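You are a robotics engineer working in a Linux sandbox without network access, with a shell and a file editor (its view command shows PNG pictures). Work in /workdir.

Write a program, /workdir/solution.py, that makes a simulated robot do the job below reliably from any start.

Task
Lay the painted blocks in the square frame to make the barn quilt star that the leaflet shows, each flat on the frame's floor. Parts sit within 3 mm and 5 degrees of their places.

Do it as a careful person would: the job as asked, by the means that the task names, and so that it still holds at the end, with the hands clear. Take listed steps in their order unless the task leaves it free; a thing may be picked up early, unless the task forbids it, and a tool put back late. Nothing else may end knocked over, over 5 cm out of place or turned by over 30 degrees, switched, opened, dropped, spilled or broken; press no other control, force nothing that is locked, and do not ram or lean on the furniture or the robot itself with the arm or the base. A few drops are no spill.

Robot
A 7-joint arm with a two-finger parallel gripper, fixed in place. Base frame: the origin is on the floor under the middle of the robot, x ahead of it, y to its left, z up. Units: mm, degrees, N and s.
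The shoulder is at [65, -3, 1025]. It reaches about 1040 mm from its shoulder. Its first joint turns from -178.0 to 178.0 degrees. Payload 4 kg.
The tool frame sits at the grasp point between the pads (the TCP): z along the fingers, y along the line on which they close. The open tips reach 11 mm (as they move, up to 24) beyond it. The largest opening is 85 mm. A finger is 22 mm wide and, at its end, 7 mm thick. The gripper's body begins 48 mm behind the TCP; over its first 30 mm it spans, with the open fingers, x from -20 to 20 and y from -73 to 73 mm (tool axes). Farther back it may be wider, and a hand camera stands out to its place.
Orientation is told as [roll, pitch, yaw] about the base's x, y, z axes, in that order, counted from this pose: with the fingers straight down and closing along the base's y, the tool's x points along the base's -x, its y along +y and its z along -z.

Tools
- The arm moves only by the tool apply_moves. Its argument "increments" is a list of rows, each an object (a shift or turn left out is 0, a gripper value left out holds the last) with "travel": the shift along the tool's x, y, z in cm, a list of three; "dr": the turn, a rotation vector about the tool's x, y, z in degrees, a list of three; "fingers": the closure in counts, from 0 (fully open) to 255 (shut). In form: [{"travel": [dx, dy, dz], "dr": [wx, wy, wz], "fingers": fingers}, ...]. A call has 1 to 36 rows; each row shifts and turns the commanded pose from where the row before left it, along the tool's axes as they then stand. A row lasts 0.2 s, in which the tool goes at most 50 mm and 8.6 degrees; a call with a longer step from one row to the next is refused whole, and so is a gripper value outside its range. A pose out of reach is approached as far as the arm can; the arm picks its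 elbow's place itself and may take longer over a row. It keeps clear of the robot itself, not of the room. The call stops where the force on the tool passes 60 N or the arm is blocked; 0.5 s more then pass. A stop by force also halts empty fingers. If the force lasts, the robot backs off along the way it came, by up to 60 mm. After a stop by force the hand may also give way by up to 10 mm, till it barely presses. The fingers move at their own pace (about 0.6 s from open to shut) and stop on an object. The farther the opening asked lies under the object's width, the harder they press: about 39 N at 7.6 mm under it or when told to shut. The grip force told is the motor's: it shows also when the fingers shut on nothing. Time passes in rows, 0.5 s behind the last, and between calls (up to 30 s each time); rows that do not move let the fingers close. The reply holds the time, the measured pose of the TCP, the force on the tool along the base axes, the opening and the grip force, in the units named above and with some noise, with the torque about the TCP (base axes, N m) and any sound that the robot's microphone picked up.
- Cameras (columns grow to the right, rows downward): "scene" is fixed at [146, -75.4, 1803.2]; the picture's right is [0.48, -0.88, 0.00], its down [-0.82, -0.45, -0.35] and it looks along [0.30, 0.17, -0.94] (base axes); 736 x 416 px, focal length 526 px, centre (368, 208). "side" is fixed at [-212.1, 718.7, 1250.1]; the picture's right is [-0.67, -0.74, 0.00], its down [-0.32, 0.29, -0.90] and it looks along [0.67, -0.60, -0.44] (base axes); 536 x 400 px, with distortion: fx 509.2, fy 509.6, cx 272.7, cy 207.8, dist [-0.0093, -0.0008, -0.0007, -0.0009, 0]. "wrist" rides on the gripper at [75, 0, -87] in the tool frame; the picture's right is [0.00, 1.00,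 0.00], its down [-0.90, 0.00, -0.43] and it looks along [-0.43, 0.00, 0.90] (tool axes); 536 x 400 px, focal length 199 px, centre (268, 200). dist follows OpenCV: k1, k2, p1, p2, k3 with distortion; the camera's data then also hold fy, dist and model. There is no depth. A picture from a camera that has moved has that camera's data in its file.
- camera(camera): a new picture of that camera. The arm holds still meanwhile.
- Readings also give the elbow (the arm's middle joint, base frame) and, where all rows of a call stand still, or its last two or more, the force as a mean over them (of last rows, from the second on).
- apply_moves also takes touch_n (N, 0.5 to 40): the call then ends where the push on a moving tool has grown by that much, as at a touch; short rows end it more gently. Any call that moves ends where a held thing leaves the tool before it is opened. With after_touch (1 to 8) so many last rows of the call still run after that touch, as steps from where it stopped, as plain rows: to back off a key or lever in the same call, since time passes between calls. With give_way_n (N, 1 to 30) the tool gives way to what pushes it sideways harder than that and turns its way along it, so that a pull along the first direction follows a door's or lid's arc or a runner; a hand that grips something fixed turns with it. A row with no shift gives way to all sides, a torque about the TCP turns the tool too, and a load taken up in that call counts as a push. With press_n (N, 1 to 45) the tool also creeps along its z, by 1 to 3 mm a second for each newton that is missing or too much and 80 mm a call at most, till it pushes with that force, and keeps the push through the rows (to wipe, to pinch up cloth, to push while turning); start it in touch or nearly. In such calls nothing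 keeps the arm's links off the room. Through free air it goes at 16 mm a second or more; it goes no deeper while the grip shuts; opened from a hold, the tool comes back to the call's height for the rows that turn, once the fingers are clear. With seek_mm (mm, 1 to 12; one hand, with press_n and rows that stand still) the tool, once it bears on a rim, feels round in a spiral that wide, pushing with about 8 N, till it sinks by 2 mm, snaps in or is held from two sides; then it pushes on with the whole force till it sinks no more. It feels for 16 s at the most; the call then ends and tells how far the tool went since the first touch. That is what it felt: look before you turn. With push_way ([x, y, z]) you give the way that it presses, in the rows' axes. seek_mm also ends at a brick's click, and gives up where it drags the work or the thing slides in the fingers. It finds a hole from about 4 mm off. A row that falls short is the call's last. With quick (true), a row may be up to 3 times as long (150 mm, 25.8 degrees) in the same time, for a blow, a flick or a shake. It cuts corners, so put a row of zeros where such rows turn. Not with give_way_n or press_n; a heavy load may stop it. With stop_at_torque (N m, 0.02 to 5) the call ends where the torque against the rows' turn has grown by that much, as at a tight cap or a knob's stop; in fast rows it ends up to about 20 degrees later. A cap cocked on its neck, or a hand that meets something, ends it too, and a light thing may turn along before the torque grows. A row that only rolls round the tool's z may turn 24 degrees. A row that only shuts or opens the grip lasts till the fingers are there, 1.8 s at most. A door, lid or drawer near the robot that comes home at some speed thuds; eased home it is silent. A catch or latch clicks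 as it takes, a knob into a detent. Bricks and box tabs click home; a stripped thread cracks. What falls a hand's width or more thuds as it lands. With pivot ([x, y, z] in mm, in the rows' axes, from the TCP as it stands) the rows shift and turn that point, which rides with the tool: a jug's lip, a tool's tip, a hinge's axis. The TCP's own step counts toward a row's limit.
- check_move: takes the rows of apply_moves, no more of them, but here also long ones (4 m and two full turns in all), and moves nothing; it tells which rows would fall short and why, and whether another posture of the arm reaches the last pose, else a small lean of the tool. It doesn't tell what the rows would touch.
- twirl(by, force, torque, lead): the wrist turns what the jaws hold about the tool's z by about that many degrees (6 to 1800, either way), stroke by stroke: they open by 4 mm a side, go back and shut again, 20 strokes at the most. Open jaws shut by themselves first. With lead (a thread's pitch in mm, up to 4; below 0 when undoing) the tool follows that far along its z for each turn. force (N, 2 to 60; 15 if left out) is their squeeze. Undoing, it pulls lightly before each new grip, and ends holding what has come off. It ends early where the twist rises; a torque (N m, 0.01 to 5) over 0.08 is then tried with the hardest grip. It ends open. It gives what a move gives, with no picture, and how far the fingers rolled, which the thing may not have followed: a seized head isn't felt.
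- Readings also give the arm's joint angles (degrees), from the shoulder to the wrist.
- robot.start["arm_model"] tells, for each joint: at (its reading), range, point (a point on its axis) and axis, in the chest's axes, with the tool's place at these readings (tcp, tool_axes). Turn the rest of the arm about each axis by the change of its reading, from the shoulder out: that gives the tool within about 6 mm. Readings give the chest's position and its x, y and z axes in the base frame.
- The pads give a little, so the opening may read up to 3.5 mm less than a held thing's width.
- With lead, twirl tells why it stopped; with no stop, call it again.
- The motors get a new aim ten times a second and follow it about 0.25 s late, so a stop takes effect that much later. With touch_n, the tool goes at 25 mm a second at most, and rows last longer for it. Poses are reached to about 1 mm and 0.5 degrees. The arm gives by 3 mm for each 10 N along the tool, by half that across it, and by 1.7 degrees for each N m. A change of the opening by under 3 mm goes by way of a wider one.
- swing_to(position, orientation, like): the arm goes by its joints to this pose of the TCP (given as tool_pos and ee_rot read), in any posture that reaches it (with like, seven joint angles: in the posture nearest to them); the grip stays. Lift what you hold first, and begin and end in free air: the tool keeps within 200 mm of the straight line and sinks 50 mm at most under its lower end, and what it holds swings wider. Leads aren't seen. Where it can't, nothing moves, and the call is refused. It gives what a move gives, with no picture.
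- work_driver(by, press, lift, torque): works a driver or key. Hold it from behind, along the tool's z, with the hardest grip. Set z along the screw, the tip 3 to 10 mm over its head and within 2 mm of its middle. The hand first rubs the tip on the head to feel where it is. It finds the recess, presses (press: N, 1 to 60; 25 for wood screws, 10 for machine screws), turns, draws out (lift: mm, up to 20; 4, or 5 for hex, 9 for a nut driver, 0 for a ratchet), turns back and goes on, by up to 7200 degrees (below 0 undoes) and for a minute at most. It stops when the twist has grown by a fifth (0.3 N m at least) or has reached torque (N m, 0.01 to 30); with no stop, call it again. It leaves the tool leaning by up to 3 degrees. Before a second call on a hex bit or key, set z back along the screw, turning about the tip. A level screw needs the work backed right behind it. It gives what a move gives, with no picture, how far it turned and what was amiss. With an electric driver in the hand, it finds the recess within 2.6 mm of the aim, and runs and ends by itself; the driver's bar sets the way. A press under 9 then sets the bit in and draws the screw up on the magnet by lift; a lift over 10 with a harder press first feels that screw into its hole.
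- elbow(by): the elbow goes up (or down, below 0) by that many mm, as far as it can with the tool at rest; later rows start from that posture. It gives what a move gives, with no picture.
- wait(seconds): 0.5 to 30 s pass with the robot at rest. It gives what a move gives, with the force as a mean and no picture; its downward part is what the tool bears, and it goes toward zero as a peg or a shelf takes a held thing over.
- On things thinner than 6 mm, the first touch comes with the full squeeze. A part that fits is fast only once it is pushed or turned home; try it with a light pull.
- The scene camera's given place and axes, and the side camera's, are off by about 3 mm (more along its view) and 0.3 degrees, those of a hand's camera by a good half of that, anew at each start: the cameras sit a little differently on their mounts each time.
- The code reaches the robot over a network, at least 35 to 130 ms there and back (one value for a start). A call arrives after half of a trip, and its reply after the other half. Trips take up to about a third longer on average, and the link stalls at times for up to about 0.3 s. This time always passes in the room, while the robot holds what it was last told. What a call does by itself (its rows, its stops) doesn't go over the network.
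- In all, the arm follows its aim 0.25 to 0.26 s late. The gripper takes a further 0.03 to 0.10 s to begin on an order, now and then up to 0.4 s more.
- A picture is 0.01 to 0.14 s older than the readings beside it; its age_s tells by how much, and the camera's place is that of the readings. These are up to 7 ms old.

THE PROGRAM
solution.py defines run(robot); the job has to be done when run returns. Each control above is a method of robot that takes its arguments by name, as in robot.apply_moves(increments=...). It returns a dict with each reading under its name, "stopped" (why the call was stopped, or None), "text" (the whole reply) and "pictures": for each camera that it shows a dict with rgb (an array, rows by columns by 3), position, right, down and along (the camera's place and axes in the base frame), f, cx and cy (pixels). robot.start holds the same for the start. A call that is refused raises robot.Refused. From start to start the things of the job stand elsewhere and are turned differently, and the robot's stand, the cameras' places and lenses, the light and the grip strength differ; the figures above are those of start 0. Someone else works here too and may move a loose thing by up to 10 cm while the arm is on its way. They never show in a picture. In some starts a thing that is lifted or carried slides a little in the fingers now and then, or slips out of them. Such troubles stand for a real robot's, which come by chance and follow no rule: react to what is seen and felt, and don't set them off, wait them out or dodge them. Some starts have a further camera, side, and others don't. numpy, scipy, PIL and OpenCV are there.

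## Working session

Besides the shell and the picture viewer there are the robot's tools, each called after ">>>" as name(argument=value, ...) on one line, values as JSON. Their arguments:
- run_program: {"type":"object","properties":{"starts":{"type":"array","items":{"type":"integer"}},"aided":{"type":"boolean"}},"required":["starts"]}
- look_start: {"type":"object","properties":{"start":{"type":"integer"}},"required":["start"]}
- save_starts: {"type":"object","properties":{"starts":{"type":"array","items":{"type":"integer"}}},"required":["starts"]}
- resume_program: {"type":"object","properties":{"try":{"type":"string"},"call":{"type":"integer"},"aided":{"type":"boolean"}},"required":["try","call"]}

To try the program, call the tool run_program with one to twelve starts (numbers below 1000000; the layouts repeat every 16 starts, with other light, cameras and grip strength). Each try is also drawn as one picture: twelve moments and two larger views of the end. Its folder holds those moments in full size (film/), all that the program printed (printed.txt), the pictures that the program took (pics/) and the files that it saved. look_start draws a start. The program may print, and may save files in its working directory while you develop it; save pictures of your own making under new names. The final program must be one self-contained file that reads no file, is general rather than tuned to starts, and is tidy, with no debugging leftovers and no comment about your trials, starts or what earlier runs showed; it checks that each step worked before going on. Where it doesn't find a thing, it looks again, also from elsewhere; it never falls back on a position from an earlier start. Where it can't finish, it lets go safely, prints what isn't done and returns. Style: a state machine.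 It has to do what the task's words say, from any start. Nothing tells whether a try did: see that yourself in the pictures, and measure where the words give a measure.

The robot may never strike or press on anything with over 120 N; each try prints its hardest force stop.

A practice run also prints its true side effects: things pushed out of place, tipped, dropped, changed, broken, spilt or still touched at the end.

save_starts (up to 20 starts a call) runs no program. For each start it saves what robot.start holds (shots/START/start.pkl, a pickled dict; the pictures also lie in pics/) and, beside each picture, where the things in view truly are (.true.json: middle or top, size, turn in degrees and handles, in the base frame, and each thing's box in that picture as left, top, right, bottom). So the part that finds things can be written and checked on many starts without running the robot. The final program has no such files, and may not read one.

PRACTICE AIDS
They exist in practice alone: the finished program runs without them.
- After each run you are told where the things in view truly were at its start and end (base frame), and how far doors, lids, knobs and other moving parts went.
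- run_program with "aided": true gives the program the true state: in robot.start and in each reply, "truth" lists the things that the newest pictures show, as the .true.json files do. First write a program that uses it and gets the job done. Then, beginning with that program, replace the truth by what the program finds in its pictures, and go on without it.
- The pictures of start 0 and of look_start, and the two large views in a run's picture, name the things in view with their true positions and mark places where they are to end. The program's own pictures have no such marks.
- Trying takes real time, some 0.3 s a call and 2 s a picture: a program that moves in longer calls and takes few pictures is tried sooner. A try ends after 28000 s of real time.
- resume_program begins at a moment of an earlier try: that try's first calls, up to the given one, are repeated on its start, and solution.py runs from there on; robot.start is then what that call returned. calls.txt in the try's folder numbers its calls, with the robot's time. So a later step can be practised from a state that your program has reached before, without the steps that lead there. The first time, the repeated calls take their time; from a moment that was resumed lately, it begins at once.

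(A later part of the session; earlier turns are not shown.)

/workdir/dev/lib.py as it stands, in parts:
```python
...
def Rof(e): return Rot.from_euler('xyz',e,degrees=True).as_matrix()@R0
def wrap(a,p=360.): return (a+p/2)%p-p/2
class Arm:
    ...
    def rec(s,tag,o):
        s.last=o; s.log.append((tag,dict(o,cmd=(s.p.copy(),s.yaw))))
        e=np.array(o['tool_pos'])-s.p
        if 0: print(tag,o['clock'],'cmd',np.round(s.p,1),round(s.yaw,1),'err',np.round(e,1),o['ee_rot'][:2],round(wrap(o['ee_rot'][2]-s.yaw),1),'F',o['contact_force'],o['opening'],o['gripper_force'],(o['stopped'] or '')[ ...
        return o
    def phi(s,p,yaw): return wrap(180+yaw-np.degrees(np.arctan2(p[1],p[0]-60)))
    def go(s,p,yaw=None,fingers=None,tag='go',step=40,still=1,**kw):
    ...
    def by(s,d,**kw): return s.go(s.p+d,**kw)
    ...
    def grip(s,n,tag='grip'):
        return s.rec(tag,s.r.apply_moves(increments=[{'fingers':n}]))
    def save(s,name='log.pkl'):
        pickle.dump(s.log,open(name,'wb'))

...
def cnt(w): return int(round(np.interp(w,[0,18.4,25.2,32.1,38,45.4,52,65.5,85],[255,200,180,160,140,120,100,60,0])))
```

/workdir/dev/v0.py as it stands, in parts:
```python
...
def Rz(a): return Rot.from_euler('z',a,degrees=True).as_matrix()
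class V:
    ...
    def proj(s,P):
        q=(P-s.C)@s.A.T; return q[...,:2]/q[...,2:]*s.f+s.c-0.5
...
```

View /workdir/v/a.png

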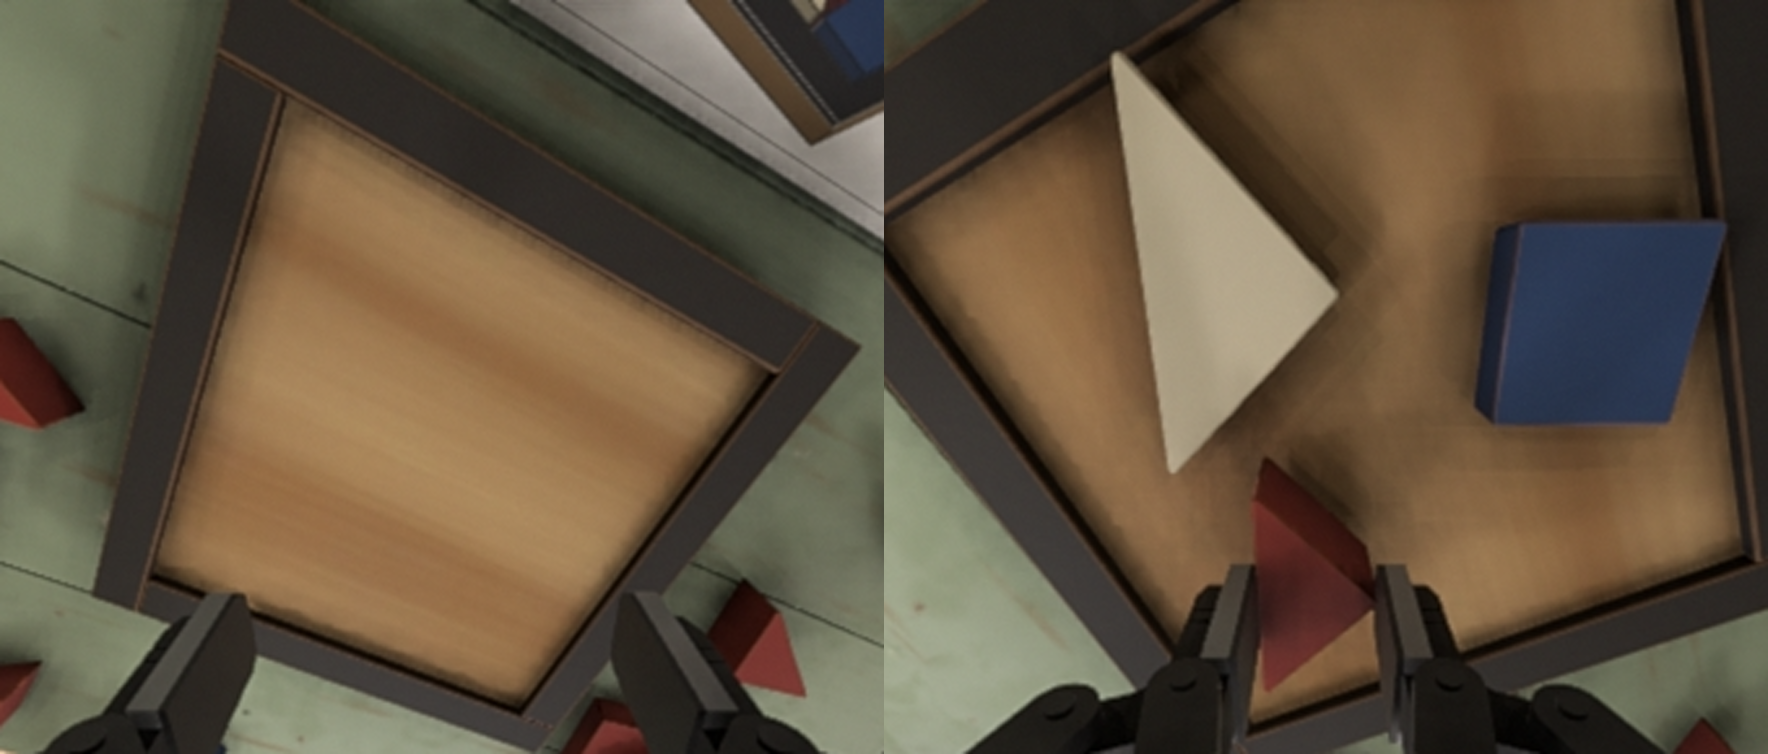

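```bash
cd /workdir/dev; cat > t3.py <<'EOF'
from v0 import *
import json
def lc(c): c=np.array(c,float)+4; return np.array([np.log(c[...,0]/c[...,1]),np.log(c[...,2]/c[...,1])]).T
for cam in ('wrist','scene'):
  print(cam)
  for s in range(16):
    d=pickle.load(open(f'../shots/{s}/start.pkl','rb')); v=V(d,cam)
    T=json.load(open(f'../shots/{s}/pics/000_{cam}.true.json'))['things']
    im=cv2.blur(v.im,(3,3)); cols={}
    def at(P):
        u=v.proj(np.array(P,float)); 
        if 2<u[0]<im.shape[1]-3 and 2<u[1]<(225 if cam=='wrist' else 410): return im[int(round(u[1])),int(round(u[0]))]
    for t in T:
        k=t['name'].split()[1] if 'blue' not in t['name'] else 'blue'
        c=np.array(t['centre']); 
        if k=='quilt':
            for q in ([0,0],[40,40],[-40,40],[40,-40],[-40,-40]): cols.setdefault('wood',[]).append(at([c[0]+q[0],c[1]+q[1],767]))
            for a in range(4): cols.setdefault('rim',[]).append(at(np.r_[c[:2],774]+Rz(t['yaw']+90*a)@[100,0,0]))
        else:
            cols.setdefault(k,[]).append(at(np.r_[c[:2],t['foot_top_z'][1]]+Rz(t['yaw'])@[0,-5,0]))
            for a in range(4): cols.setdefault('table',[]).append(at(np.r_[c[:2],740]+Rz(90*a)@[55,0,0]))
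    m={k:np.median([x for x in c if x is not None],0) for k,c in cols.items() if any(x is not None for x in c)}
    t=lc(m['table'])
    print(s,'table',m['table'].round(),t.round(2),' '.join('%s %s %.2f'%(k,(lc(m[k])-t).round(2),m[k].mean()/m['table'].mean()) for k in('red','blue','cream','wood','rim') if k in m))
EOF
python3 t3.py | sed 's/\. / /g; s/  */ /g'
```

```text
wrist
0 table [116 115 87.] [ 0.01 -0.27] red [0.97 0.06] 0.64 blue [-0.19 0.59] 0.60
1 table [120 128 100.] [-0.06 -0.24] red [0.97 0.06] 0.64 blue [-0.19 0.6 ] 0.60 cream [0.14 0.06] 1.45 wood [ 0.36 -0.19] 0.95 rim [0.14 0.14] 0.40
2 table [152 166 136.] [-0.09 -0.2 ] red [0.87 0.09] 0.67 blue [-0.2 0.58] 0.63 cream [0.12 0.04] 1.37 wood [ 0.34 -0.22] 0.96 rim [0.15 0.13] 0.41
3 table [125 131 105.] [-0.04 -0.22] red [0.95 0.03] 0.67 blue [-0.19 0.57] 0.73 wood [ 0.28 -0.17] 1.04 rim [0.13 0.12] 0.36
4 table [120 122 95.] [-0.02 -0.24] red [1.01 0.05] 0.60 blue [-0.2 0.6] 0.59 cream [0.13 0.05] 1.40 wood [ 0.36 -0.2 ] 0.88 rim [0.17 0.13] 0.34
5 table [125 130 104.] [-0.03 -0.21] red [0.96 0.03] 0.63 blue [-0.23 0.57] 0.62 cream [0.11 0.04] 1.39 wood [ 0.31 -0.22] 0.90 rim [0.16 0.09] 0.34
6 table [127 137 110.] [-0.07 -0.21] red [1 0.04] 0.59 blue [-0.16 0.56] 0.70 cream [0.14 0.04] 1.42 wood [ 0.37 -0.21] 0.92 rim [0.14 0.12] 0.35
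7 table [143 139 112.] [ 0.02 -0.21] red [0.84 0.06] 0.67 cream [0.04 0.06] 1.56 wood [ 0.23 -0.18] 1.01 rim [0.07 0.14] 0.37
8 table [127 131 99.] [-0.03 -0.27] red [0.99 0.04] 0.61 blue [-0.2 0.59] 0.61 cream [0.14 0.06] 1.51
9 table [122 126 98.] [-0.03 -0.23] red [0.96 0.06] 0.62 blue [-0.2 0.59] 0.62 cream [0.13 0.05] 1.38 wood [ 0.31 -0.18] 0.96 rim [0.14 0.15] 0.36
10 table [109 119 96.] [-0.08 -0.21] red [0.98 0.03] 0.62 blue [-0.22 0.57] 0.61 cream [0.13 0.04] 1.54 wood [ 0.29 -0.18] 1.04 rim [0.13 0.13] 0.35
11 table [128 138 116.] [-0.07 -0.16] red [0.95 0.05] 0.59 blue [-0.23 0.57] 0.62 cream [0.1 0.04] 1.46 wood [ 0.31 -0.2 ] 0.96 rim [0.09 0.14] 0.38
12 table [137 151 121.] [-0.09 -0.21] red [0.97 0.04] 0.65 blue [-0.16 0.55] 0.72 cream [0.14 0.06] 1.45 wood [ 0.35 -0.19] 0.98 rim [0.13 0.16] 0.41
13 table [117 124 95.] [-0.06 -0.26] blue [-0.21 0.6 ] 0.62 cream [0.12 0.06] 1.44
14 table [143 144 114.] [-0.01 -0.23] red [0.96 0.04] 0.61 blue [-0.2 0.58] 0.67 cream [0.11 0.04] 1.41 wood [ 0.3 -0.22] 0.93 rim [0.11 0.12] 0.37
15 table [127 135 105.] [-0.06 -0.25] red [0.99 0.04] 0.60 blue [-0.18 0.58] 0.62 cream [0.14 0.05] 1.48 wood [ 0.29 -0.15] 1.15 rim [0.13 0.12] 0.39
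scene
0 table [100 102 79.] [-0.02 -0.25] red [0.97 0.01] 0.61 blue [-0.23 0.57] 0.63 cream [0.11 0.03] 1.49 wood [ 0.35 -0.2 ] 0.93 rim [0.17 0.1 ] 0.36
1 table [93 97 78.] [-0.04 -0.21] red [0.98 0.07] 0.65 blue [-0.2 0.58] 0.56 cream [0.12 0.02] 1.51 wood [ 0.32 -0.21] 1.01 rim [0.14 0.06] 0.36
2 table [ 95 104 84.] [-0.09 -0.2 ] red [0.9 0.01] 0.59 blue [-0.22 0.55] 0.61 cream [0.13 0.02] 1.45 wood [ 0.36 -0.24] 0.93 rim [0.19 0.04] 0.38
3 table [ 97 107 88.] [-0.09 -0.18] red [0.95 0.06] 0.66 blue [-0.2 0.56] 0.63 cream [0.13 0.03] 1.50 wood [ 0.3 -0.16] 1.10 rim [0.15 0.12] 0.39
4 table [86 92 76.] [-0.06 -0.18] red [ 0.58 -0.02] 0.67 blue [-0.21 0.56] 0.64 cream [0.12 0.02] 1.46 wood [ 0.3 -0.19] 1.02 rim [0.11 0.01] 0.56
5 table [98 99 80.] [-0.02 -0.2 ] red [0.92 0 ] 0.59 blue [-0.23 0.55] 0.64 cream [0.11 0 ] 1.39 wood [ 0.32 -0.22] 0.93 rim [0.14 0.08] 0.35
6 table [ 93 102 83.] [-0.09 -0.2 ] red [1.01 0.01] 0.57 blue [-0.21 0.55] 0.61 cream [0.11 0.03] 1.48 wood [ 0.38 -0.24] 0.96 rim [0.15 0.12] 0.37
7 table [99 99 78.] [-0 -0.23] red [0.99 0.04] 0.61 blue [-0.2 0.56] 0.61 cream [0.13 0.01] 1.47 wood [ 0.33 -0.21] 0.99 rim [0.09 0.13] 0.68
8 table [116 119 90.] [-0.03 -0.26] red [0.93 0.03] 0.61 blue [-0.19 0.58] 0.63 cream [0.13 0.04] 1.48 wood [ 0.3 -0.15] 1.10 rim [0.14 0.15] 0.39
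9 table [82 84 64.] [-0.02 -0.25] red [1 0.01] 0.57 blue [-0.21 0.6 ] 0.62 cream [0.13 0.03] 1.48 wood [ 0.34 -0.2 ] 0.96 rim [0.16 0.13] 0.33
10 table [113 115 90.] [-0.02 -0.24] red [0.97 0.03] 0.65 blue [-0.21 0.56] 0.64 cream [0.11 0.1 ] 1.44 wood [ 0.28 -0.17] 1.14 rim [0.14 0.09] 0.37
11 table [ 90 105 89.] [-0.14 -0.15] red [0.91 0.07] 0.68 blue [-0.19 0.56] 0.61 cream [0.13 0.03] 1.52 wood [ 0.37 -0.2 ] 0.94 rim [0.12 0.11] 0.40
12 table [93 96 74.] [-0.03 -0.24] red [0.92 0.07] 0.65 blue [-0.17 0.55] 0.62 cream [0.12 0.02] 1.44 wood [ 0.35 -0.19] 0.96 rim [0.13 0.13] 0.40
13 table [103 110 88.] [-0.06 -0.21] red [0.97 0.03] 0.62 blue [-0.21 0.57] 0.63 cream [0.13 0.04] 1.53 wood [ 0.29 -0.15] 1.18 rim [0.13 0.13] 0.38
14 table [118 117 92.] [ 0 -0.24] red [0.94 0.03] 0.68 blue [-0.2 0.57] 0.62 cream [0.12 0.03] 1.38 wood [ 0.36 -0.21] 0.94 rim [0.16 0.1 ] 0.36
15 table [ 95 102 80.] [-0.06 -0.23] red [0.99 0.02] 0.63 blue [-0.21 0.58] 0.61 cream [0.13 0.03] 1.52 wood [ 0.29 -0.16] 1.18 rim [0.14 0.09] 0.36
```

```bash
cd /workdir/dev; cat > t4.py <<'EOF'
from v0 import *
import sys
def chroma(im):
    l=np.log(cv2.GaussianBlur(im,(0,0),0.8)+4); return np.dstack([l[...,0]-l[...,1],l[...,2]-l[...,1]]),l[...,1]
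def ref(ch,l):
    t=np.array([-0.05,-0.23]); c=ch[::3,::3].reshape(-1,2); ll=l[::3,::3].ravel(); k=ll>np.log(50)
    for r in (0.1,0.07,0.05,0.04,0.04):
        m=k&(np.linalg.norm(c-t,axis=1)<r); t=c[m].mean(0)
    return t,np.median(ll[m])
ims=[]
for s in (0,2,7,10,11,14):
    d=pickle.load(open(f'../shots/{s}/start.pkl','rb')); v=V(d,'wrist')
    ch,l=chroma(v.im); t,l0=ref(ch,l); print(s,t.round(3),np.exp(l0).round())
    ch=ch-t
    vis=np.dstack([128+ch[...,1]*600,128+(l-l0)*150,128+ch[...,0]*600]).clip(0,255).astype(np.uint8)
    ims.append(vis)
cv2.imwrite('../v/a.png',np.vstack([np.hstack(ims[:3]),np.hstack(ims[3:])]))
EOF
python3 t4.py
```

```text
0 [ 0.018 -0.263] 123.0
2 [-0.089 -0.194] 171.0
7 [-0.06  -0.207] 154.0
10 [-0.078 -0.213] 126.0
11 [-0.102 -0.161] 150.0
14 [-0.024 -0.229] 148.0
```

View /workdir/v/a.png

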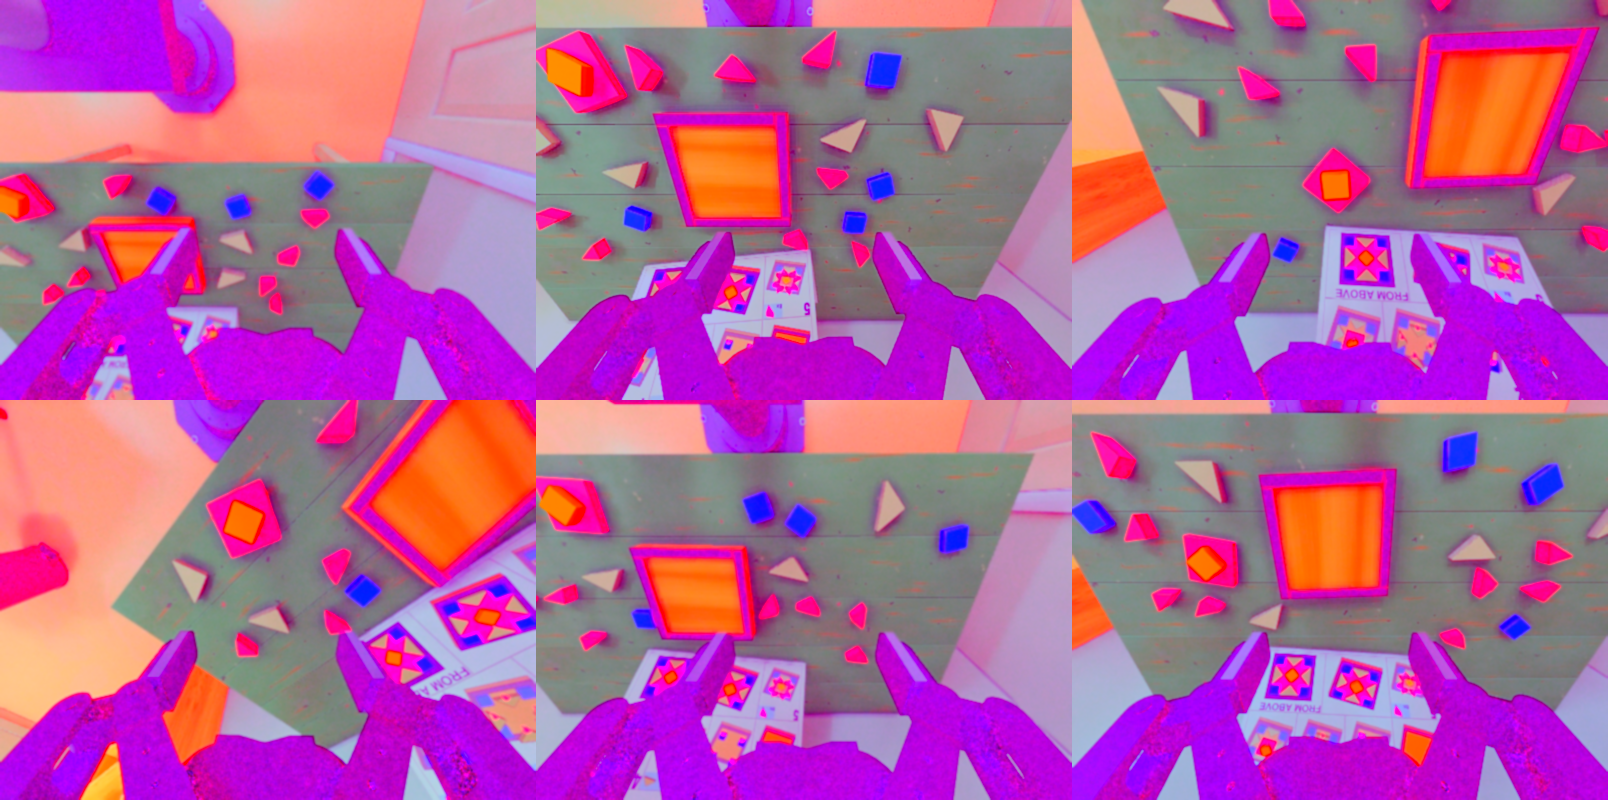

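```bash
cd /workdir; cat dev/lib.py > solution.py; cat >> solution.py <<'EOF'
def run(robot):
    a=Arm(robot); out=open('out.txt','w')
    T=robot.start['truth']
    P=np.array([t['centre'][:2] for t in T])
    def room(t):
        d=np.linalg.norm(P-t['centre'][:2],axis=1); d[0]-=110; return np.sort(d)[1]-0.2*max(0,np.hypot(*t['centre'][:2])-650)
    t=max([t for t in T if 'red' in t['name']],key=room)
    q=np.array(t['centre'][:2],float)
    def tr(tag):
        o=a.cam(tag=tag)
        return min([t for t in o['truth'] if 'red' in t['name']],key=lambda t:np.hypot(*(t['centre'][:2]-q)))
    def rel(t):
        o=a.last; R=Rof(o['ee_rot']); d=R.T@(np.array(t['centre'])-o['tool_pos'])
        return '[%.1f %.1f %.1f] yaw %.0f tilt %d open %.1f F %.0f'%(*d,wrap(t['yaw']-o['ee_rot'][2]),t['tilt'],o['opening'],o['gripper_force'])
    a.go([*q,880],a.phi(q,0)*-1+0,fingers=cnt(50))
    for L,under in ((29,30),(29,4),(22,30),(22,4),(33,30)):
        t=tr('hover'); q=np.array(t['centre'][:2],float)
        if t['tilt']>5: print('tilted',t,file=out); break
        y=np.radians(t['yaw']); R=np.array([[np.cos(y),-np.sin(y)],[np.sin(y),np.cos(y)]])
        b=np.radians(157.5); g=q+R@(np.array([29.6,-14.8])+(L-11)*np.array([np.cos(b),np.sin(b)]))
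        W=2*L*np.tan(np.radians(22.5))
        yaw=min((t['yaw']+157.5,t['yaw']-22.5),key=lambda y:abs(a.phi(q,y)))
        a.go([*g,812],yaw,fingers=cnt(W+14))
        a.go([*g,770+24-9],yaw,step=4,touch_n=5); print('L',L,'W',round(W,1),'under',under,'\n  before',rel(tr('at')),file=out)
        a.grip(cnt(max(0,W-under))); print('  held',rel(tr('held')),file=out)
        a.by([0,0,40]); print('  lifted',rel(tr('lifted')),file=out)
        for k in range(2):
            a.by([-60,0,0]); a.by([60,0,0]); a.rec('wait',robot.wait(seconds=6)); print('  carried',rel(tr('carried')),file=out)
        a.by([0,0,-34]); a.by([0,0,-10],step=2,touch_n=3,still=0); print('  down',rel(tr('down')),file=out)
        a.grip(cnt(W+8)); print('  released',rel(tr('released')),file=out,flush=True)
        a.by([0,0,60])
    a.save()
EOF
```

```text
(no output)
```

>>> run_program(starts=[4,9], aided=true)

```text
start 4: the program ran to its end; ended at 149 s after 111 calls; force stops 0; side effects: none; picture: runs/009_start4/film.png
truly, at the start (base frame, mm): square quilt frame middle [446.0, 64.0, 757.0], turned -86.0 degrees; blue square block middle [324.0, -376.0, 749.0], turned 68.0 degrees; large cream triangle middle [684.0, -248.0, 749.0], turned 80.0 degrees; small red triangle middle [451.0, -177.0, 755.0], turned 175.0 degrees; small red triangle middle [628.0, 110.0, 755.0], turned -107.0 degrees; blue square block middle [323.0, 585.0, 749.0], turned -164.0 degrees; large cream triangle middle [373.0, -276.0, 749.0], turned 95.0 degrees; small red triangle middle [516.0, -290.0, 755.0], turned 178.0 degrees; small red triangle middle [574.0, -126.0, 755.0], turned 129.0 degrees; blue square block middle [298.0, 283.0, 749.0], turned 116.0 degrees; large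 cream triangle middle [667.0, 457.0, 749.0], turned -155.0 degrees; small red triangle middle [665.0, 347.0, 755.0], turned -52.0 degrees; small red triangle middle [397.0, 440.0, 755.0], turned -116.0 degrees; blue square block middle [280.0, 106.0, 749.0], turned 98.0 degrees; large cream triangle middle [478.0, 261.0, 749.0], turned -112.0 degrees; small red triangle middle [388.0, 291.0, 755.0], turned -81.0 degrees
truly, at the end (base frame, mm): square quilt frame middle [446.0, 64.0, 757.0], turned -86.0 degrees; blue square block middle [324.0, -376.0, 749.0], turned 68.0 degrees; large cream triangle middle [684.0, -248.0, 749.0], turned 80.0 degrees; small red triangle middle [451.0, -177.0, 755.0], turned 175.0 degrees; small red triangle middle [628.0, 110.0, 755.0], turned -107.0 degrees; blue square block middle [323.0, 585.0, 749.0], turned -164.0 degrees; large cream triangle middle [373.0, -276.0, 749.0], turned 95.0 degrees; small red triangle middle [516.0, -290.0, 755.0], turned 178.0 degrees; small red triangle middle [574.0, -126.0, 755.0], turned 129.0 degrees; blue square block middle [298.0, 283.0, 749.0], turned 116.0 degrees; large cream triangle middle [667.0, 457.0, 749.0], turned -155.0 degrees; small red triangle middle [665.0, 347.0, 755.0], turned -52.0 degrees; small red triangle middle [397.0, 440.0, 755.0], turned -116.0 degrees; blue square block middle [280.0, 106.0, 749.0], turned 98.0 degrees; large cream triangle middle [478.0, 261.0, 749.0], turned -112.0 degrees; small red triangle middle [388.0, 291.0, 755.0], turned -81.0 degrees

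start 9: the program ran to its end; ended at 153 s after 111 calls; force stops 0; side effects: none; picture: runs/009_start9/film.png
truly, at the start (base frame, mm): square quilt frame middle [501.0, 113.0, 757.0], turned -179.0 degrees; blue square block middle [281.0, -183.0, 749.0], turned 135.0 degrees; large cream triangle middle [431.0, -192.0, 749.0], turned -10.0 degrees; small red triangle middle [492.0, -56.0, 755.0], turned 59.0 degrees; small red triangle middle [331.0, 84.0, 755.0], turned 124.0 degrees; blue square block middle [560.0, 467.0, 749.0], turned 121.0 degrees; large cream triangle middle [535.0, -152.0, 749.0], turned 70.0 degrees; small red triangle middle [615.0, -67.0, 755.0], turned -1.0 degrees; small red triangle middle [604.0, -249.0, 755.0], turned -26.0 degrees; blue square block middle [369.0, 351.0, 749.0], turned -153.0 degrees; large cream triangle middle [379.0, 512.0, 749.0], turned 87.0 degrees; small red triangle middle [657.0, 545.0, 755.0], turned -167.0 degrees; small red triangle middle [692.0, 428.0, 755.0], turned -154.0 degrees; blue square block middle [343.0, 261.0, 749.0], turned 167.0 degrees; large cream triangle middle [477.0, 276.0, 749.0], turned -167.0 degrees; small red triangle middle [589.0, 299.0, 755.0], turned 106.0 degrees
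truly, at the end (base frame, mm): square quilt frame middle [501.0, 113.0, 757.0], turned -179.0 degrees; blue square block middle [281.0, -183.0, 749.0], turned 135.0 degrees; large cream triangle middle [431.0, -192.0, 749.0], turned -10.0 degrees; small red triangle middle [492.0, -56.0, 755.0], turned 59.0 degrees; small red triangle middle [331.0, 84.0, 755.0], turned 124.0 degrees; blue square block middle [560.0, 467.0, 749.0], turned 121.0 degrees; large cream triangle middle [524.0, -131.0, 749.0], turned 25.0 degrees; small red triangle middle [615.0, -67.0, 755.0], turned -1.0 degrees; small red triangle middle [503.0, -178.0, 755.0], turned -21.0 degrees; blue square block middle [369.0, 351.0, 749.0], turned -153.0 degrees; large cream triangle middle [379.0, 512.0, 749.0], turned 87.0 degrees; small red triangle middle [657.0, 545.0, 755.0], turned -167.0 degrees; small red triangle middle [692.0, 428.0, 755.0], turned -154.0 degrees; blue square block middle [343.0, 261.0, 749.0], turned 167.0 degrees; large cream triangle middle [477.0, 276.0, 749.0], turned -167.0 degrees; small red triangle middle [589.0, 299.0, 755.0], turned 106.0 degrees
```

```bash
cd /workdir; for d in $(ls -d runs/* | tail -2); do echo $d; cat $d/out.txt; done
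```

```text
runs/009_start4
L 29 W 24.0 under 30 
  before [149.2 -44.2 82.8] yaw -14 tilt 0 open 38.4 F 0
  held [149.2 -44.1 82.9] yaw -14 tilt 0 open 0.0 F 18
  lifted [148.9 -43.5 124.1] yaw -14 tilt 0 open 0.0 F 18
  carried [149.2 -44.6 123.7] yaw -14 tilt 0 open 0.0 F 18
  carried [149.3 -44.0 123.2] yaw -14 tilt 0 open 0.0 F 18
  down [149.1 -44.1 79.2] yaw -14 tilt 0 open 0.0 F 17
  released [149.0 -44.0 79.2] yaw -14 tilt 0 open 31.9 F 0
L 29 W 24.0 under 4 
  before [149.4 -44.1 82.5] yaw -14 tilt 0 open 38.8 F 0
  held [149.5 -44.2 82.7] yaw -14 tilt 0 open 20.0 F 0
  lifted [149.1 -44.1 122.8] yaw -14 tilt 0 open 20.0 F 0
  carried [149.8 -44.2 122.5] yaw -14 tilt 0 open 20.0 F 0
  carried [148.9 -44.4 122.7] yaw -14 tilt 0 open 20.0 F 0
  down [149.9 -44.7 78.6] yaw -14 tilt 0 open 20.0 F 0
  released [149.9 -44.7 78.7] yaw -14 tilt 0 open 31.9 F 0
L 22 W 18.2 under 30 
  before [156.9 -44.5 82.7] yaw -14 tilt 0 open 31.9 F 0
  held [156.9 -44.5 82.8] yaw -14 tilt 0 open 0.0 F 20
  lifted [156.7 -44.7 123.9] yaw -14 tilt 0 open 0.0 F 20
  carried [154.8 -44.0 121.7] yaw -14 tilt 0 open 0.0 F 20
  carried [155.2 -45.0 123.0] yaw -14 tilt 0 open 0.0 F 19
  down [156.8 -44.1 78.2] yaw -14 tilt 0 open 0.0 F 19
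  released [156.9 -44.1 78.4] yaw -14 tilt 0 open 26.1 F 0
L 22 W 18.2 under 4 
  before [156.4 -43.5 81.9] yaw -14 tilt 0 open 32.1 F 0
  held [156.4 -43.7 81.9] yaw -14 tilt 0 open 14.0 F 0
  lifted [155.3 -43.8 122.0] yaw -14 tilt 0 open 14.0 F 0
  carried [156.8 -44.6 121.9] yaw -14 tilt 0 open 14.0 F 0
  carried [156.5 -44.0 122.0] yaw -14 tilt 0 open 14.0 F 0
  down [156.7 -44.0 77.6] yaw -14 tilt 0 open 14.0 F 0
  released [156.7 -44.0 77.7] yaw -14 tilt 0 open 26.0 F 0
L 33 W 27.3 under 30 
  before [145.2 -44.0 81.5] yaw -14 tilt 0 open 42.2 F 0
  held [145.1 -44.0 81.6] yaw -14 tilt 0 open 0.0 F 20
  lifted [145.2 -44.5 121.9] yaw -14 tilt 0 open 0.0 F 20
  carried [144.9 -44.4 122.0] yaw -14 tilt 0 open 0.0 F 19
  carried [145.0 -44.0 122.0] yaw -14 tilt 0 open 0.0 F 20
  down [144.5 -43.5 78.1] yaw -14 tilt 0 open 0.0 F 19
  released [144.7 -43.5 78.1] yaw -14 tilt 0 open 36.1 F 0
runs/009_start9
L 29 W 24.0 under 30 
  before [-15.0 -2.9 30.0] yaw -157 tilt 0 open 38.2 F 0
  held [-56.6 0.5 30.4] yaw -155 tilt 0 open 0.0 F 23
  lifted [-57.2 0.7 71.0] yaw -155 tilt 0 open 0.0 F 23
  carried [-56.3 1.2 71.3] yaw -155 tilt 0 open 0.0 F 23
  carried [-56.3 0.5 70.4] yaw -155 tilt 0 open 0.0 F 23
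  down [-56.5 1.1 26.4] yaw -155 tilt 0 open 0.0 F 23
  released [-56.5 1.1 26.5] yaw -155 tilt 0 open 32.1 F 0
L 29 W 24.0 under 4 
  before [-14.5 -2.4 30.4] yaw -157 tilt 0 open 38.7 F 0
  held [-21.7 -2.1 30.7] yaw -157 tilt 0 open 20.0 F 0
  lifted [-23.2 -1.7 70.5] yaw -156 tilt 0 open 20.0 F 0
  carried [-22.3 -1.4 70.5] yaw -156 tilt 0 open 20.0 F 0
  carried [-21.8 -1.1 70.3] yaw -156 tilt 0 open 20.0 F 0
  down [-23.0 -0.9 26.3] yaw -156 tilt 0 open 20.0 F 0
  released [-23.0 -0.9 26.5] yaw -156 tilt 0 open 32.0 F 0
L 22 W 18.2 under 30 
  before [-22.0 -2.7 29.6] yaw -157 tilt 0 open 32.0 F 0
  held [-44.6 3.2 29.6] yaw -147 tilt 0 open 0.2 F 26
  lifted [-45.2 3.7 69.8] yaw -147 tilt 0 open 0.2 F 26
  carried [-44.4 3.2 69.7] yaw -147 tilt 0 open 0.2 F 26
  carried [-43.7 4.1 69.8] yaw -147 tilt 0 open 0.2 F 26
  down [-43.9 2.9 25.7] yaw -147 tilt 0 open 0.2 F 26
  released [-44.0 3.0 26.0] yaw -147 tilt 0 open 25.9 F 0
L 22 W 18.2 under 4 
  before [-22.1 -2.2 29.7] yaw -157 tilt 0 open 31.9 F 0
  held [-27.9 -3.0 30.1] yaw -158 tilt 0 open 14.5 F 2
  lifted [-29.7 -1.9 71.4] yaw -155 tilt 0 open 14.1 F 0
  carried [-28.7 -2.4 69.8] yaw -155 tilt 0 open 14.1 F 0
  carried [-28.8 -1.9 69.3] yaw -155 tilt 0 open 14.1 F 0
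  down [-28.7 -1.8 24.8] yaw -155 tilt 0 open 14.1 F 0
  released [-29.0 -1.6 25.3] yaw -155 tilt 0 open 25.7 F 0
L 33 W 27.3 under 30 
  before [-11.1 -2.3 28.4] yaw -158 tilt 0 open 42.1 F 0
  held [-54.3 1.1 28.7] yaw -168 tilt 0 open 0.2 F 26
  lifted [-54.8 1.8 69.5] yaw -168 tilt 0 open 0.2 F 26
  carried [-54.5 1.5 69.8] yaw -168 tilt 0 open 0.2 F 26
  carried [-54.6 1.4 69.4] yaw -168 tilt 0 open 0.2 F 25
  down [-53.5 1.4 25.1] yaw -168 tilt 0 open 0.2 F 26
  released [-54.6 1.1 25.0] yaw -168 tilt 0 open 36.0 F 0
```

```bash
cd /workdir; python3 - <<'EOF'
import pickle,numpy as np
L=pickle.load(open('runs/009_start4/log.pkl','rb'))
for i,(tag,o) in enumerate(L[:5]):
    if o.get('pictures'): continue
    e=np.array(o['tool_pos'])-o['cmd'][0]
    print(i,tag,o['cmd'],np.round(e,1)); print(o['text'])
EOF
head -5 runs/009_start4/calls.txt
```

```text
0 go (array([397., 440., 880.]), np.float64(-127.44883204803887)) [  16.5 -142.    51.7]
clock: 3.6
tool_pos: [413.5, 298.0, 931.7]
ee_rot: [0.1, 0.1, -91.4]
contact_force: [-1.6, 0.2, -0.3]
wrist_torque: [0.0, -0.03, 0.06]
opening: 49.1
gripper_force: 0.0
joint angles: [175.3, -56.3, 92.7, 95.1, 56.6, 84.8, 0.5]
elbow: [405.3, -16.1, 1262.4]
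out of reach, approached as far as the arm can: row 12 (row 12: joint 1 at its end (1 is at the shoulder); short by 19.0 mm and 4.0 degrees)
joints allow a turn about the tool's z of: [180.0, -170.0]
chest position: [-0.1, -0.0, 1025.0]
chest axes: [[1.0, 0.0, 0.0], [0.0, 1.0, 0.0], [0.0, 0.0, 1.0]]
2 go (array([384.20326514, 431.81075007, 812.        ]), -138.5) [  23.1 -149.1   52.9]
clock: 4.9
tool_pos: [407.3, 282.7, 864.9]
ee_rot: [0.0, 0.3, -102.3]
contact_force: [-0.9, 0.3, -0.6]
wrist_torque: [0.0, 0.01, 0.02]
opening: 38.4
gripper_force: 0.0
joint angles: [174.0, -58.9, 98.9, 103.4, 61.0, 75.3, -13.5]
elbow: [416.4, -25.0, 1246.6]
joints allow a turn about the tool's z of: [160.0, -190.0]
chest position: [-0.1, -0.0, 1025.0]
chest axes: [[1.0, 0.0, 0.0], [0.0, 1.0, 0.0], [0.0, 0.0, 1.0]]
3 go (array([384.20326514, 431.81075007, 785.        ]), -138.5) [  24.1 -147.4   52. ]
clock: 7.1
tool_pos: [408.3, 284.4, 837.0]
ee_rot: [0.0, 0.3, -102.3]
contact_force: [0.4, -0.5, 0.6]
wrist_torque: [-0.02, -0.03, -0.05]
opening: 38.4
gripper_force: 0.1
joint angles: [175.0, -61.2, 101.5, 104.7, 64.0, 72.7, -15.1]
elbow: [427.0, -19.2, 1236.1]
joints allow a turn about the tool's z of: [160.0, -190.0]
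chest position: [-0.1, -0.0, 1025.0]
chest axes: [[1.0, 0.0, 0.0], [0.0, 1.0, 0.0], [0.0, 0.0, 1.0]]
1 3.6 s apply_moves
2 3.7 s camera
3 4.9 s apply_moves
4 7.1 s apply_moves
5 7.2 s camera
```

```bash
cd /workdir; python3 - <<'EOF'
import json,numpy as np,pickle
m=pickle.load(open('shots/0/start.pkl','rb'))['arm_model']; P=np.array(m['point'])
print(np.linalg.norm(P[3]-P[1]),np.linalg.norm(P[5]-P[3]),np.linalg.norm(P[5]-m['tcp']))
for s in range(16):
    T={}
    for c in ['scene','wrist','side']:
        for t in json.load(open(f'shots/{s}/pics/000_{c}.true.json'))['things']: T[(t['name'],tuple(t['centre']))]=t
    o=[]; rmin=1e9
    for t in T.values():
        x,y=t['centre'][0]-60,t['centre'][1]; r=np.hypot(x,y); rmin=min(r,rmin)
        rel=(t['yaw']+90-np.degrees(np.arctan2(y,x))+90)%180-90
        if 'frame' in t['name']: fr=r
        elif r>690: o.append('%s r%d c%d'%(t['name'].split()[1],r,rel))
    print(s,'frame %d min %d'%(fr,rmin),o)
EOF
```

```text
420.72179644035555 314.47522954916496 309.50008077543373
0 frame 478 min 278 ['red r753 c66']
1 frame 464 min 273 ['red r791 c-28']
2 frame 420 min 252 ['red r694 c80']
3 frame 584 min 380 ['red r719 c-45', 'red r873 c0', 'cream r778 c-32', 'red r713 c5']
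4 frame 391 min 244 ['cream r759 c78', 'red r697 c8']
5 frame 494 min 323 ['red r731 c76', 'red r860 c-82', 'red r697 c30']
6 frame 346 min 346 ['red r695 c6', 'red r703 c10']
7 frame 385 min 232 ['square r739 c-1', 'red r698 c-78']
8 frame 573 min 364 ['cream r760 c13', 'red r737 c18', 'square r720 c-88', 'red r793 c-67', 'red r727 c-77']
9 frame 455 min 283 ['red r808 c60', 'red r763 c81']
10 frame 528 min 345 ['red r849 c-60', 'square r740 c-9']
11 frame 455 min 305 ['red r719 c-38']
12 frame 447 min 259 []
13 frame 489 min 434 ['red r720 c-59', 'red r715 c86', 'square r727 c-23', 'red r781 c17', 'red r786 c-68']
14 frame 382 min 309 ['square r748 c13', 'red r690 c-30']
15 frame 495 min 324 ['red r738 c-24', 'red r707 c45', 'red r764 c77']
```

```bash
cd /workdir/dev; cat > t5.py <<'EOF'
from v0 import *
C={8:[(128,158),(285,20),(345,122),(222,248)],2:[(350,436-416),(510,486-416),(466,582-416),(336,533-416)],5:[(1047-736,904-832),(1204-736,886-832),(1201-736,983-832),(1063-736,997-832)],9:[(1086-736,31),(1225-736,113),(1187-736,204),(1058-736,139)],1:[(1311-736,193),(1207-736,370),(1137-736,324),(1217-736,191)],4:[(407,1213-832),(211,1193-832),(246,1121-832),(405,1135-832)]}
for s,c in C.items():
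    d=pickle.load(open(f'../shots/{s}/start.pkl','rb')); v=V(d,'scene')
    def m(x):
        w,h,l=x[3:]; l=np.radians(l); P=np.array([[h*np.sin(l),w/2,h*np.cos(l)],[h*np.sin(l),-w/2,h*np.cos(l)],[0,-w/2,0],[0,w/2,0]])
        return P@Rz(x[2]).T+[x[0],x[1],740]
    r=least_squares(lambda x:(v.proj(m(x))-c).ravel(),[700,0,0,400,300,30]); print(s,r.x.round(),abs(r.fun).max().round(1))
import glob
ims=[cv2.imread(f'../shots/{s}/pics/000_side.png') for s in (1,2,4,7,8,13)]
cv2.imwrite('../v/a.png',np.vstack([np.hstack(ims[:3]),np.hstack(ims[3:])]))
EOF
python3 t5.py
```

```text
8 [525. 611.  49. 425. 294.  32.] 1.2
2 [710.  -2.   7. 422. 298.  32.] 1.7
5 [741. 100.   0. 439. 286.  42.] 1.2
9 [676. 144.   6. 414. 313.  27.] 6.4
1 [685. -41.  -1. 418. 305.  28.] 1.9
4 [683.  44.   0. 421. 310.  29.] 0.6
```

View /workdir/v/a.png

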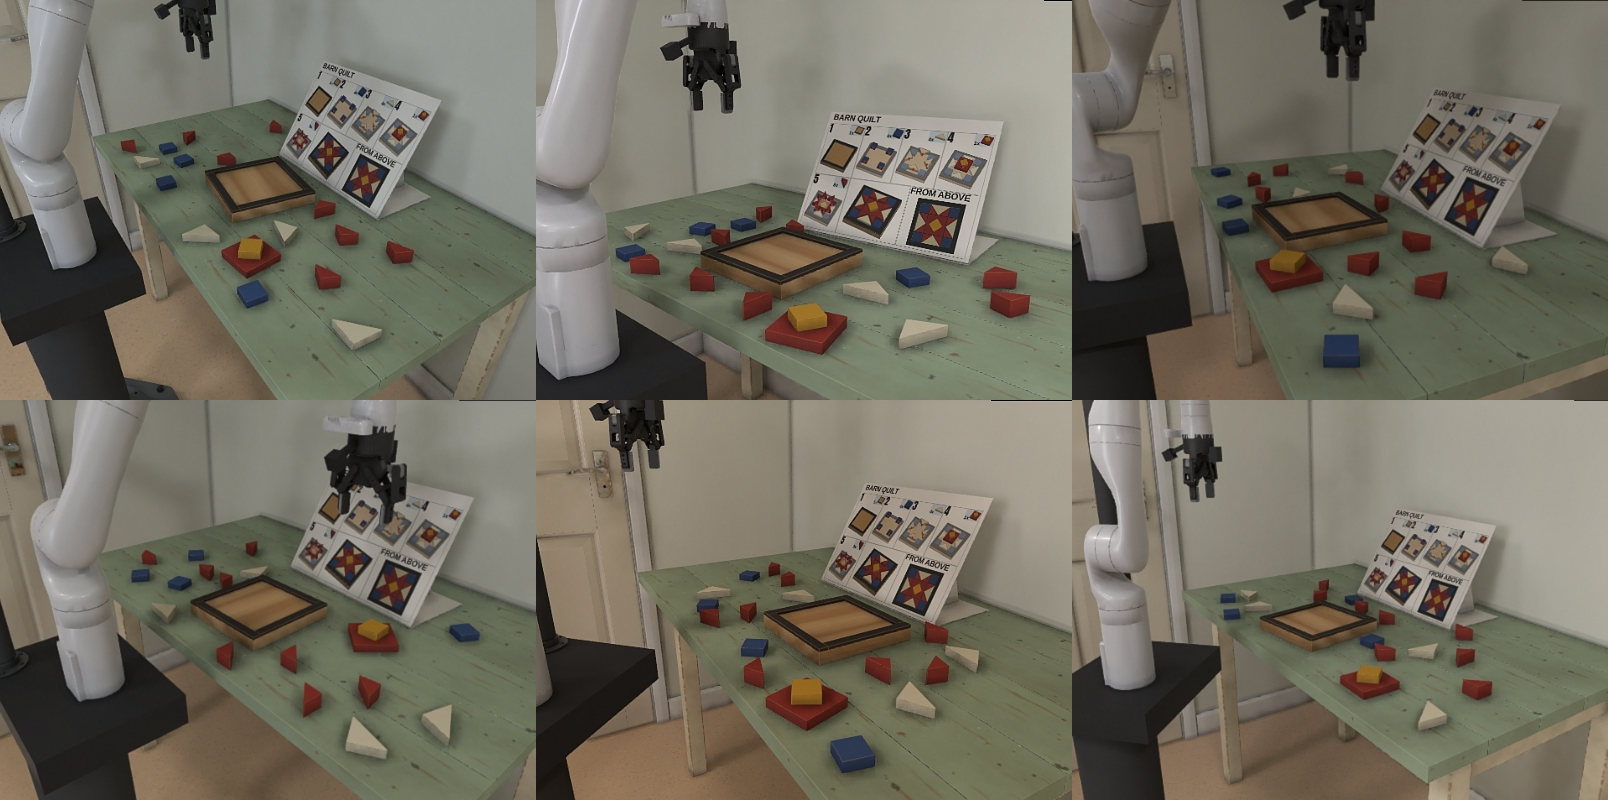

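```bash
cd /workdir/dev; cat > t6.py <<'EOF'
from v0 import *
for s in range(0,16,2):
    d=pickle.load(open(f'../shots/{s}/start.pkl','rb')); v=V(d); R=Rof(d['ee_rot'])
    print(s,(R.T@(v.C0-d['tool_pos'])).round(2),(v.A0@R)[2].round(4))
for run in ('006_start5','009_start9'):
  L=pickle.load(open(f'../runs/{run}/log.pkl','rb'))
  for t,o in L[:64]:
    if 'wrist' in o.get('pictures',{}):
        v=V(o); R=Rof(o['ee_rot']); print(t,o['clock'],np.round(o['tool_pos']),round(o['ee_rot'][2]),(R.T@(v.C0-o['tool_pos'])).round(1),(v.C0-o['tool_pos']-R@[75,0,-88]).round(1),o['pictures']['wrist']['age_s'])
EOF
python3 t6.py
```

```text
0 [ 75.9   0.  -88. ] [-4.311e-01 -5.000e-04  9.023e-01]
2 [ 74.4   -0.13 -87.8 ] [-4.309e-01  8.000e-04  9.024e-01]
4 [ 75.25  -1.03 -87.73] [-4.303e-01  8.000e-04  9.027e-01]
6 [ 74.3    0.27 -88.1 ] [-0.4301 -0.0018  0.9028]
8 [ 74.4  -0.2 -87.6] [-0.4294  0.0014  0.9031]
10 [ 74.95  -1.15 -87.83] [-4.291e-01 -7.000e-04  9.032e-01]
12 [ 75.9   -0.23 -87.7 ] [-4.311e-01  7.000e-04  9.023e-01]
14 [ 75.    1.2 -87.9] [-4.305e-01 -3.000e-04  9.026e-01]
survey 8.7 [ 547.   90. 1081.] -80 [ 75.6   0.6 -88. ] [0.5 0.7 0. ] 0.041
cal 10.9 [544.  90. 900.] -80 [ 76.1   1.1 -88.2] [0.9 1.3 0.2] 0.031
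cal 13.6 [547.  92. 870.] -150 [ 76.   -0.3 -88.2] [0.7 0.8 0.2] 0.02
cal 16.2 [545.  90. 901.] 140 [ 75.6  -0.9 -87.9] [ 1.   0.3 -0.1] 0.031
cal 19.0 [545.  90. 870.] 70 [ 73.9  -0.6 -87.6] [ 0.9  0.9 -0.4] 0.03
cal 20.8 [545.  90. 871.] 70 [ 74.   -0.7 -87.5] [ 1.1  0.6 -0.2] 0.038
cal 24.1 [546.  91. 870.] 71 [ 73.6  -0.2 -87.4] [ 0.7  1.3 -0.1] 0.014
hover 31.6 [383. 275. 870.] -94 [ 75.9   1.5 -88.2] [1.5 0.8 0.2] 0.015
near 32.9 [383. 274. 798.] -94 [ 76.1   0.9 -87.9] [ 1.   1.  -0.1] 0.033
at 35.0 [384. 275. 771.] -94 [ 75.7   0.7 -88.1] [0.7 0.6 0.1] 0.033
held 36.8 [384. 275. 771.] -94 [ 75.8   0.7 -88.1] [0.7 0.8 0.1] 0.026
lifted 38.1 [383. 277. 842.] -94 [ 76.    0.8 -88. ] [0.8 1.  0. ] 0.02
over 40.5 [588. 129. 839.] -110 [ 75.9   0.2 -88.3] [0.5 0.7 0.3] 0.02
low 41.6 [588. 128. 805.] -110 [ 76.1   0.6 -88.2] [0.9 0.8 0.2] 0.038
released 44.5 [586. 129. 798.] -110 [ 76.1   0.5 -87.9] [ 0.9  0.9 -0.1] 0.046
after 45.8 [584. 128. 869.] -110 [ 76.2   0.5 -87.9] [ 0.9  1.  -0.1] 0.03
hover 48.5 [369. 144. 870.] -176 [ 76.   -0.6 -87.8] [ 0.9  0.7 -0.2] 0.028
near 49.8 [368. 142. 800.] -176 [ 76.   -0.7 -87.7] [ 1.   0.8 -0.3] 0.023
at 51.9 [367. 144. 771.] -176 [ 76.1  -0.6 -88.2] [1.1 0.7 0.2] 0.037
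held 53.5 [368. 144. 771.] -176 [ 76.2  -0.5 -88. ] [ 1.1  0.6 -0. ] 0.04
lifted 54.8 [367. 142. 839.] -176 [ 75.8  -0.7 -88.2] [0.8 0.7 0.2] 0.024
over 57.6 [505. 109. 838.] -110 [ 76.    0.5 -88.2] [0.8 0.7 0.2] 0.032
low 58.7 [504. 108. 804.] -110 [ 76.3   0.4 -87.8] [ 0.8  1.1 -0.2] 0.027
released 61.5 [505. 109. 798.] -110 [ 76.2   0.4 -87.7] [ 0.8  1.  -0.3] 0.036
after 62.8 [504. 110. 870.] -110 [ 76.    0.4 -87.7] [ 0.7  0.8 -0.3] 0.03
hover 64.4 [378.  58. 869.] -122 [ 76.    0.1 -88.1] [0.6 0.8 0.1] 0.013
near 65.7 [382.  59. 814.] -122 [ 76.3   0.1 -87.9] [ 0.7  1.1 -0.1] 0.041
at 67.6 [379.  56. 787.] -122 [ 76.3   0.1 -88.1] [0.7 1.1 0.1] 0.032
hover 6.0 [ 604. -250.  881.] 155 [ 74.6   0.8 -88.1] [-0.7 -0.6  0.1] 0.017
at 9.7 [ 612. -262.  785.] 131 [ 74.7   1.2 -87.9] [-1.1 -0.5 -0.1] 0.027
held 11.0 [ 612. -262.  785.] 131 [ 74.6   1.1 -87.9] [-1.1 -0.4 -0.1] 0.047
lifted 12.3 [ 612. -262.  826.] 131 [ 74.9   1.1 -88.1] [-0.9 -0.7  0.1] 0.037
carried 21.4 [ 612. -261.  826.] 131 [ 74.8   1.3 -88.2] [-1.1 -0.7  0.2] 0.021
carried 30.5 [ 612. -262.  825.] 131 [ 74.7   1.2 -88.1] [-1.1 -0.5  0.1] 0.02
down 33.2 [ 612. -262.  781.] 131 [ 74.9   1.3 -88.1] [-1.  -0.7  0.1] 0.032
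released 34.3 [ 612. -262.  782.] 131 [ 74.9   1.3 -88.1] [-1.  -0.7  0.1] 0.029
hover 35.6 [ 612. -261.  842.] 131 [ 75.    1.2 -87.7] [-0.9 -0.8 -0.3] 0.036
at 39.1 [ 582. -232.  785.] 133 [ 74.9   1.2 -88.1] [-0.9 -0.7  0.1] 0.026
held 40.2 [ 582. -232.  786.] 133 [ 74.9   1.2 -88.1] [-0.9 -0.7  0.1] 0.033
lifted 41.3 [ 583. -233.  826.] 133 [ 74.8   1.5 -87.7] [-1.2 -0.9 -0.3] 0.04
carried 50.4 [ 582. -232.  826.] 133 [ 74.8   0.8 -87.8] [-0.7 -0.4 -0.2] 0.025
carried 59.5 [ 582. -232.  825.] 133 [ 74.9   1.  -87.8] [-0.8 -0.6 -0.2] 0.043
down 62.3 [ 582. -232.  781.] 133 [ 74.9   1.3 -88. ] [-1.  -0.8  0. ] 0.046
released 63.4 [ 582. -232.  782.] 133 [ 74.8   1.2 -87.9] [-1.  -0.7 -0.1] 0.043
hover 64.7 [ 582. -233.  842.] 133 [ 74.6   1.  -87.8] [-1.  -0.4 -0.2] 0.016
at 68.0 [ 580. -233.  785.] 134 [ 75.    0.9 -88.1] [-0.7 -0.6  0.1] 0.04
held 69.1 [ 580. -233.  785.] 134 [ 74.9   1.  -88.1] [-0.8 -0.6  0.1] 0.024
lifted 70.2 [ 581. -232.  825.] 134 [ 75.2   1.3 -88. ] [-0.8 -1.   0. ] 0.021
carried 79.3 [ 580. -232.  825.] 134 [ 74.6   1.1 -88.1] [-1.1 -0.5  0.1] 0.029
carried 88.4 [ 580. -231.  825.] 134 [ 74.6   1.1 -87.9] [-1.1 -0.4 -0.1] 0.024
down 91.1 [ 580. -232.  781.] 134 [ 74.8   0.9 -88.3] [-0.8 -0.5  0.3] 0.027
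```

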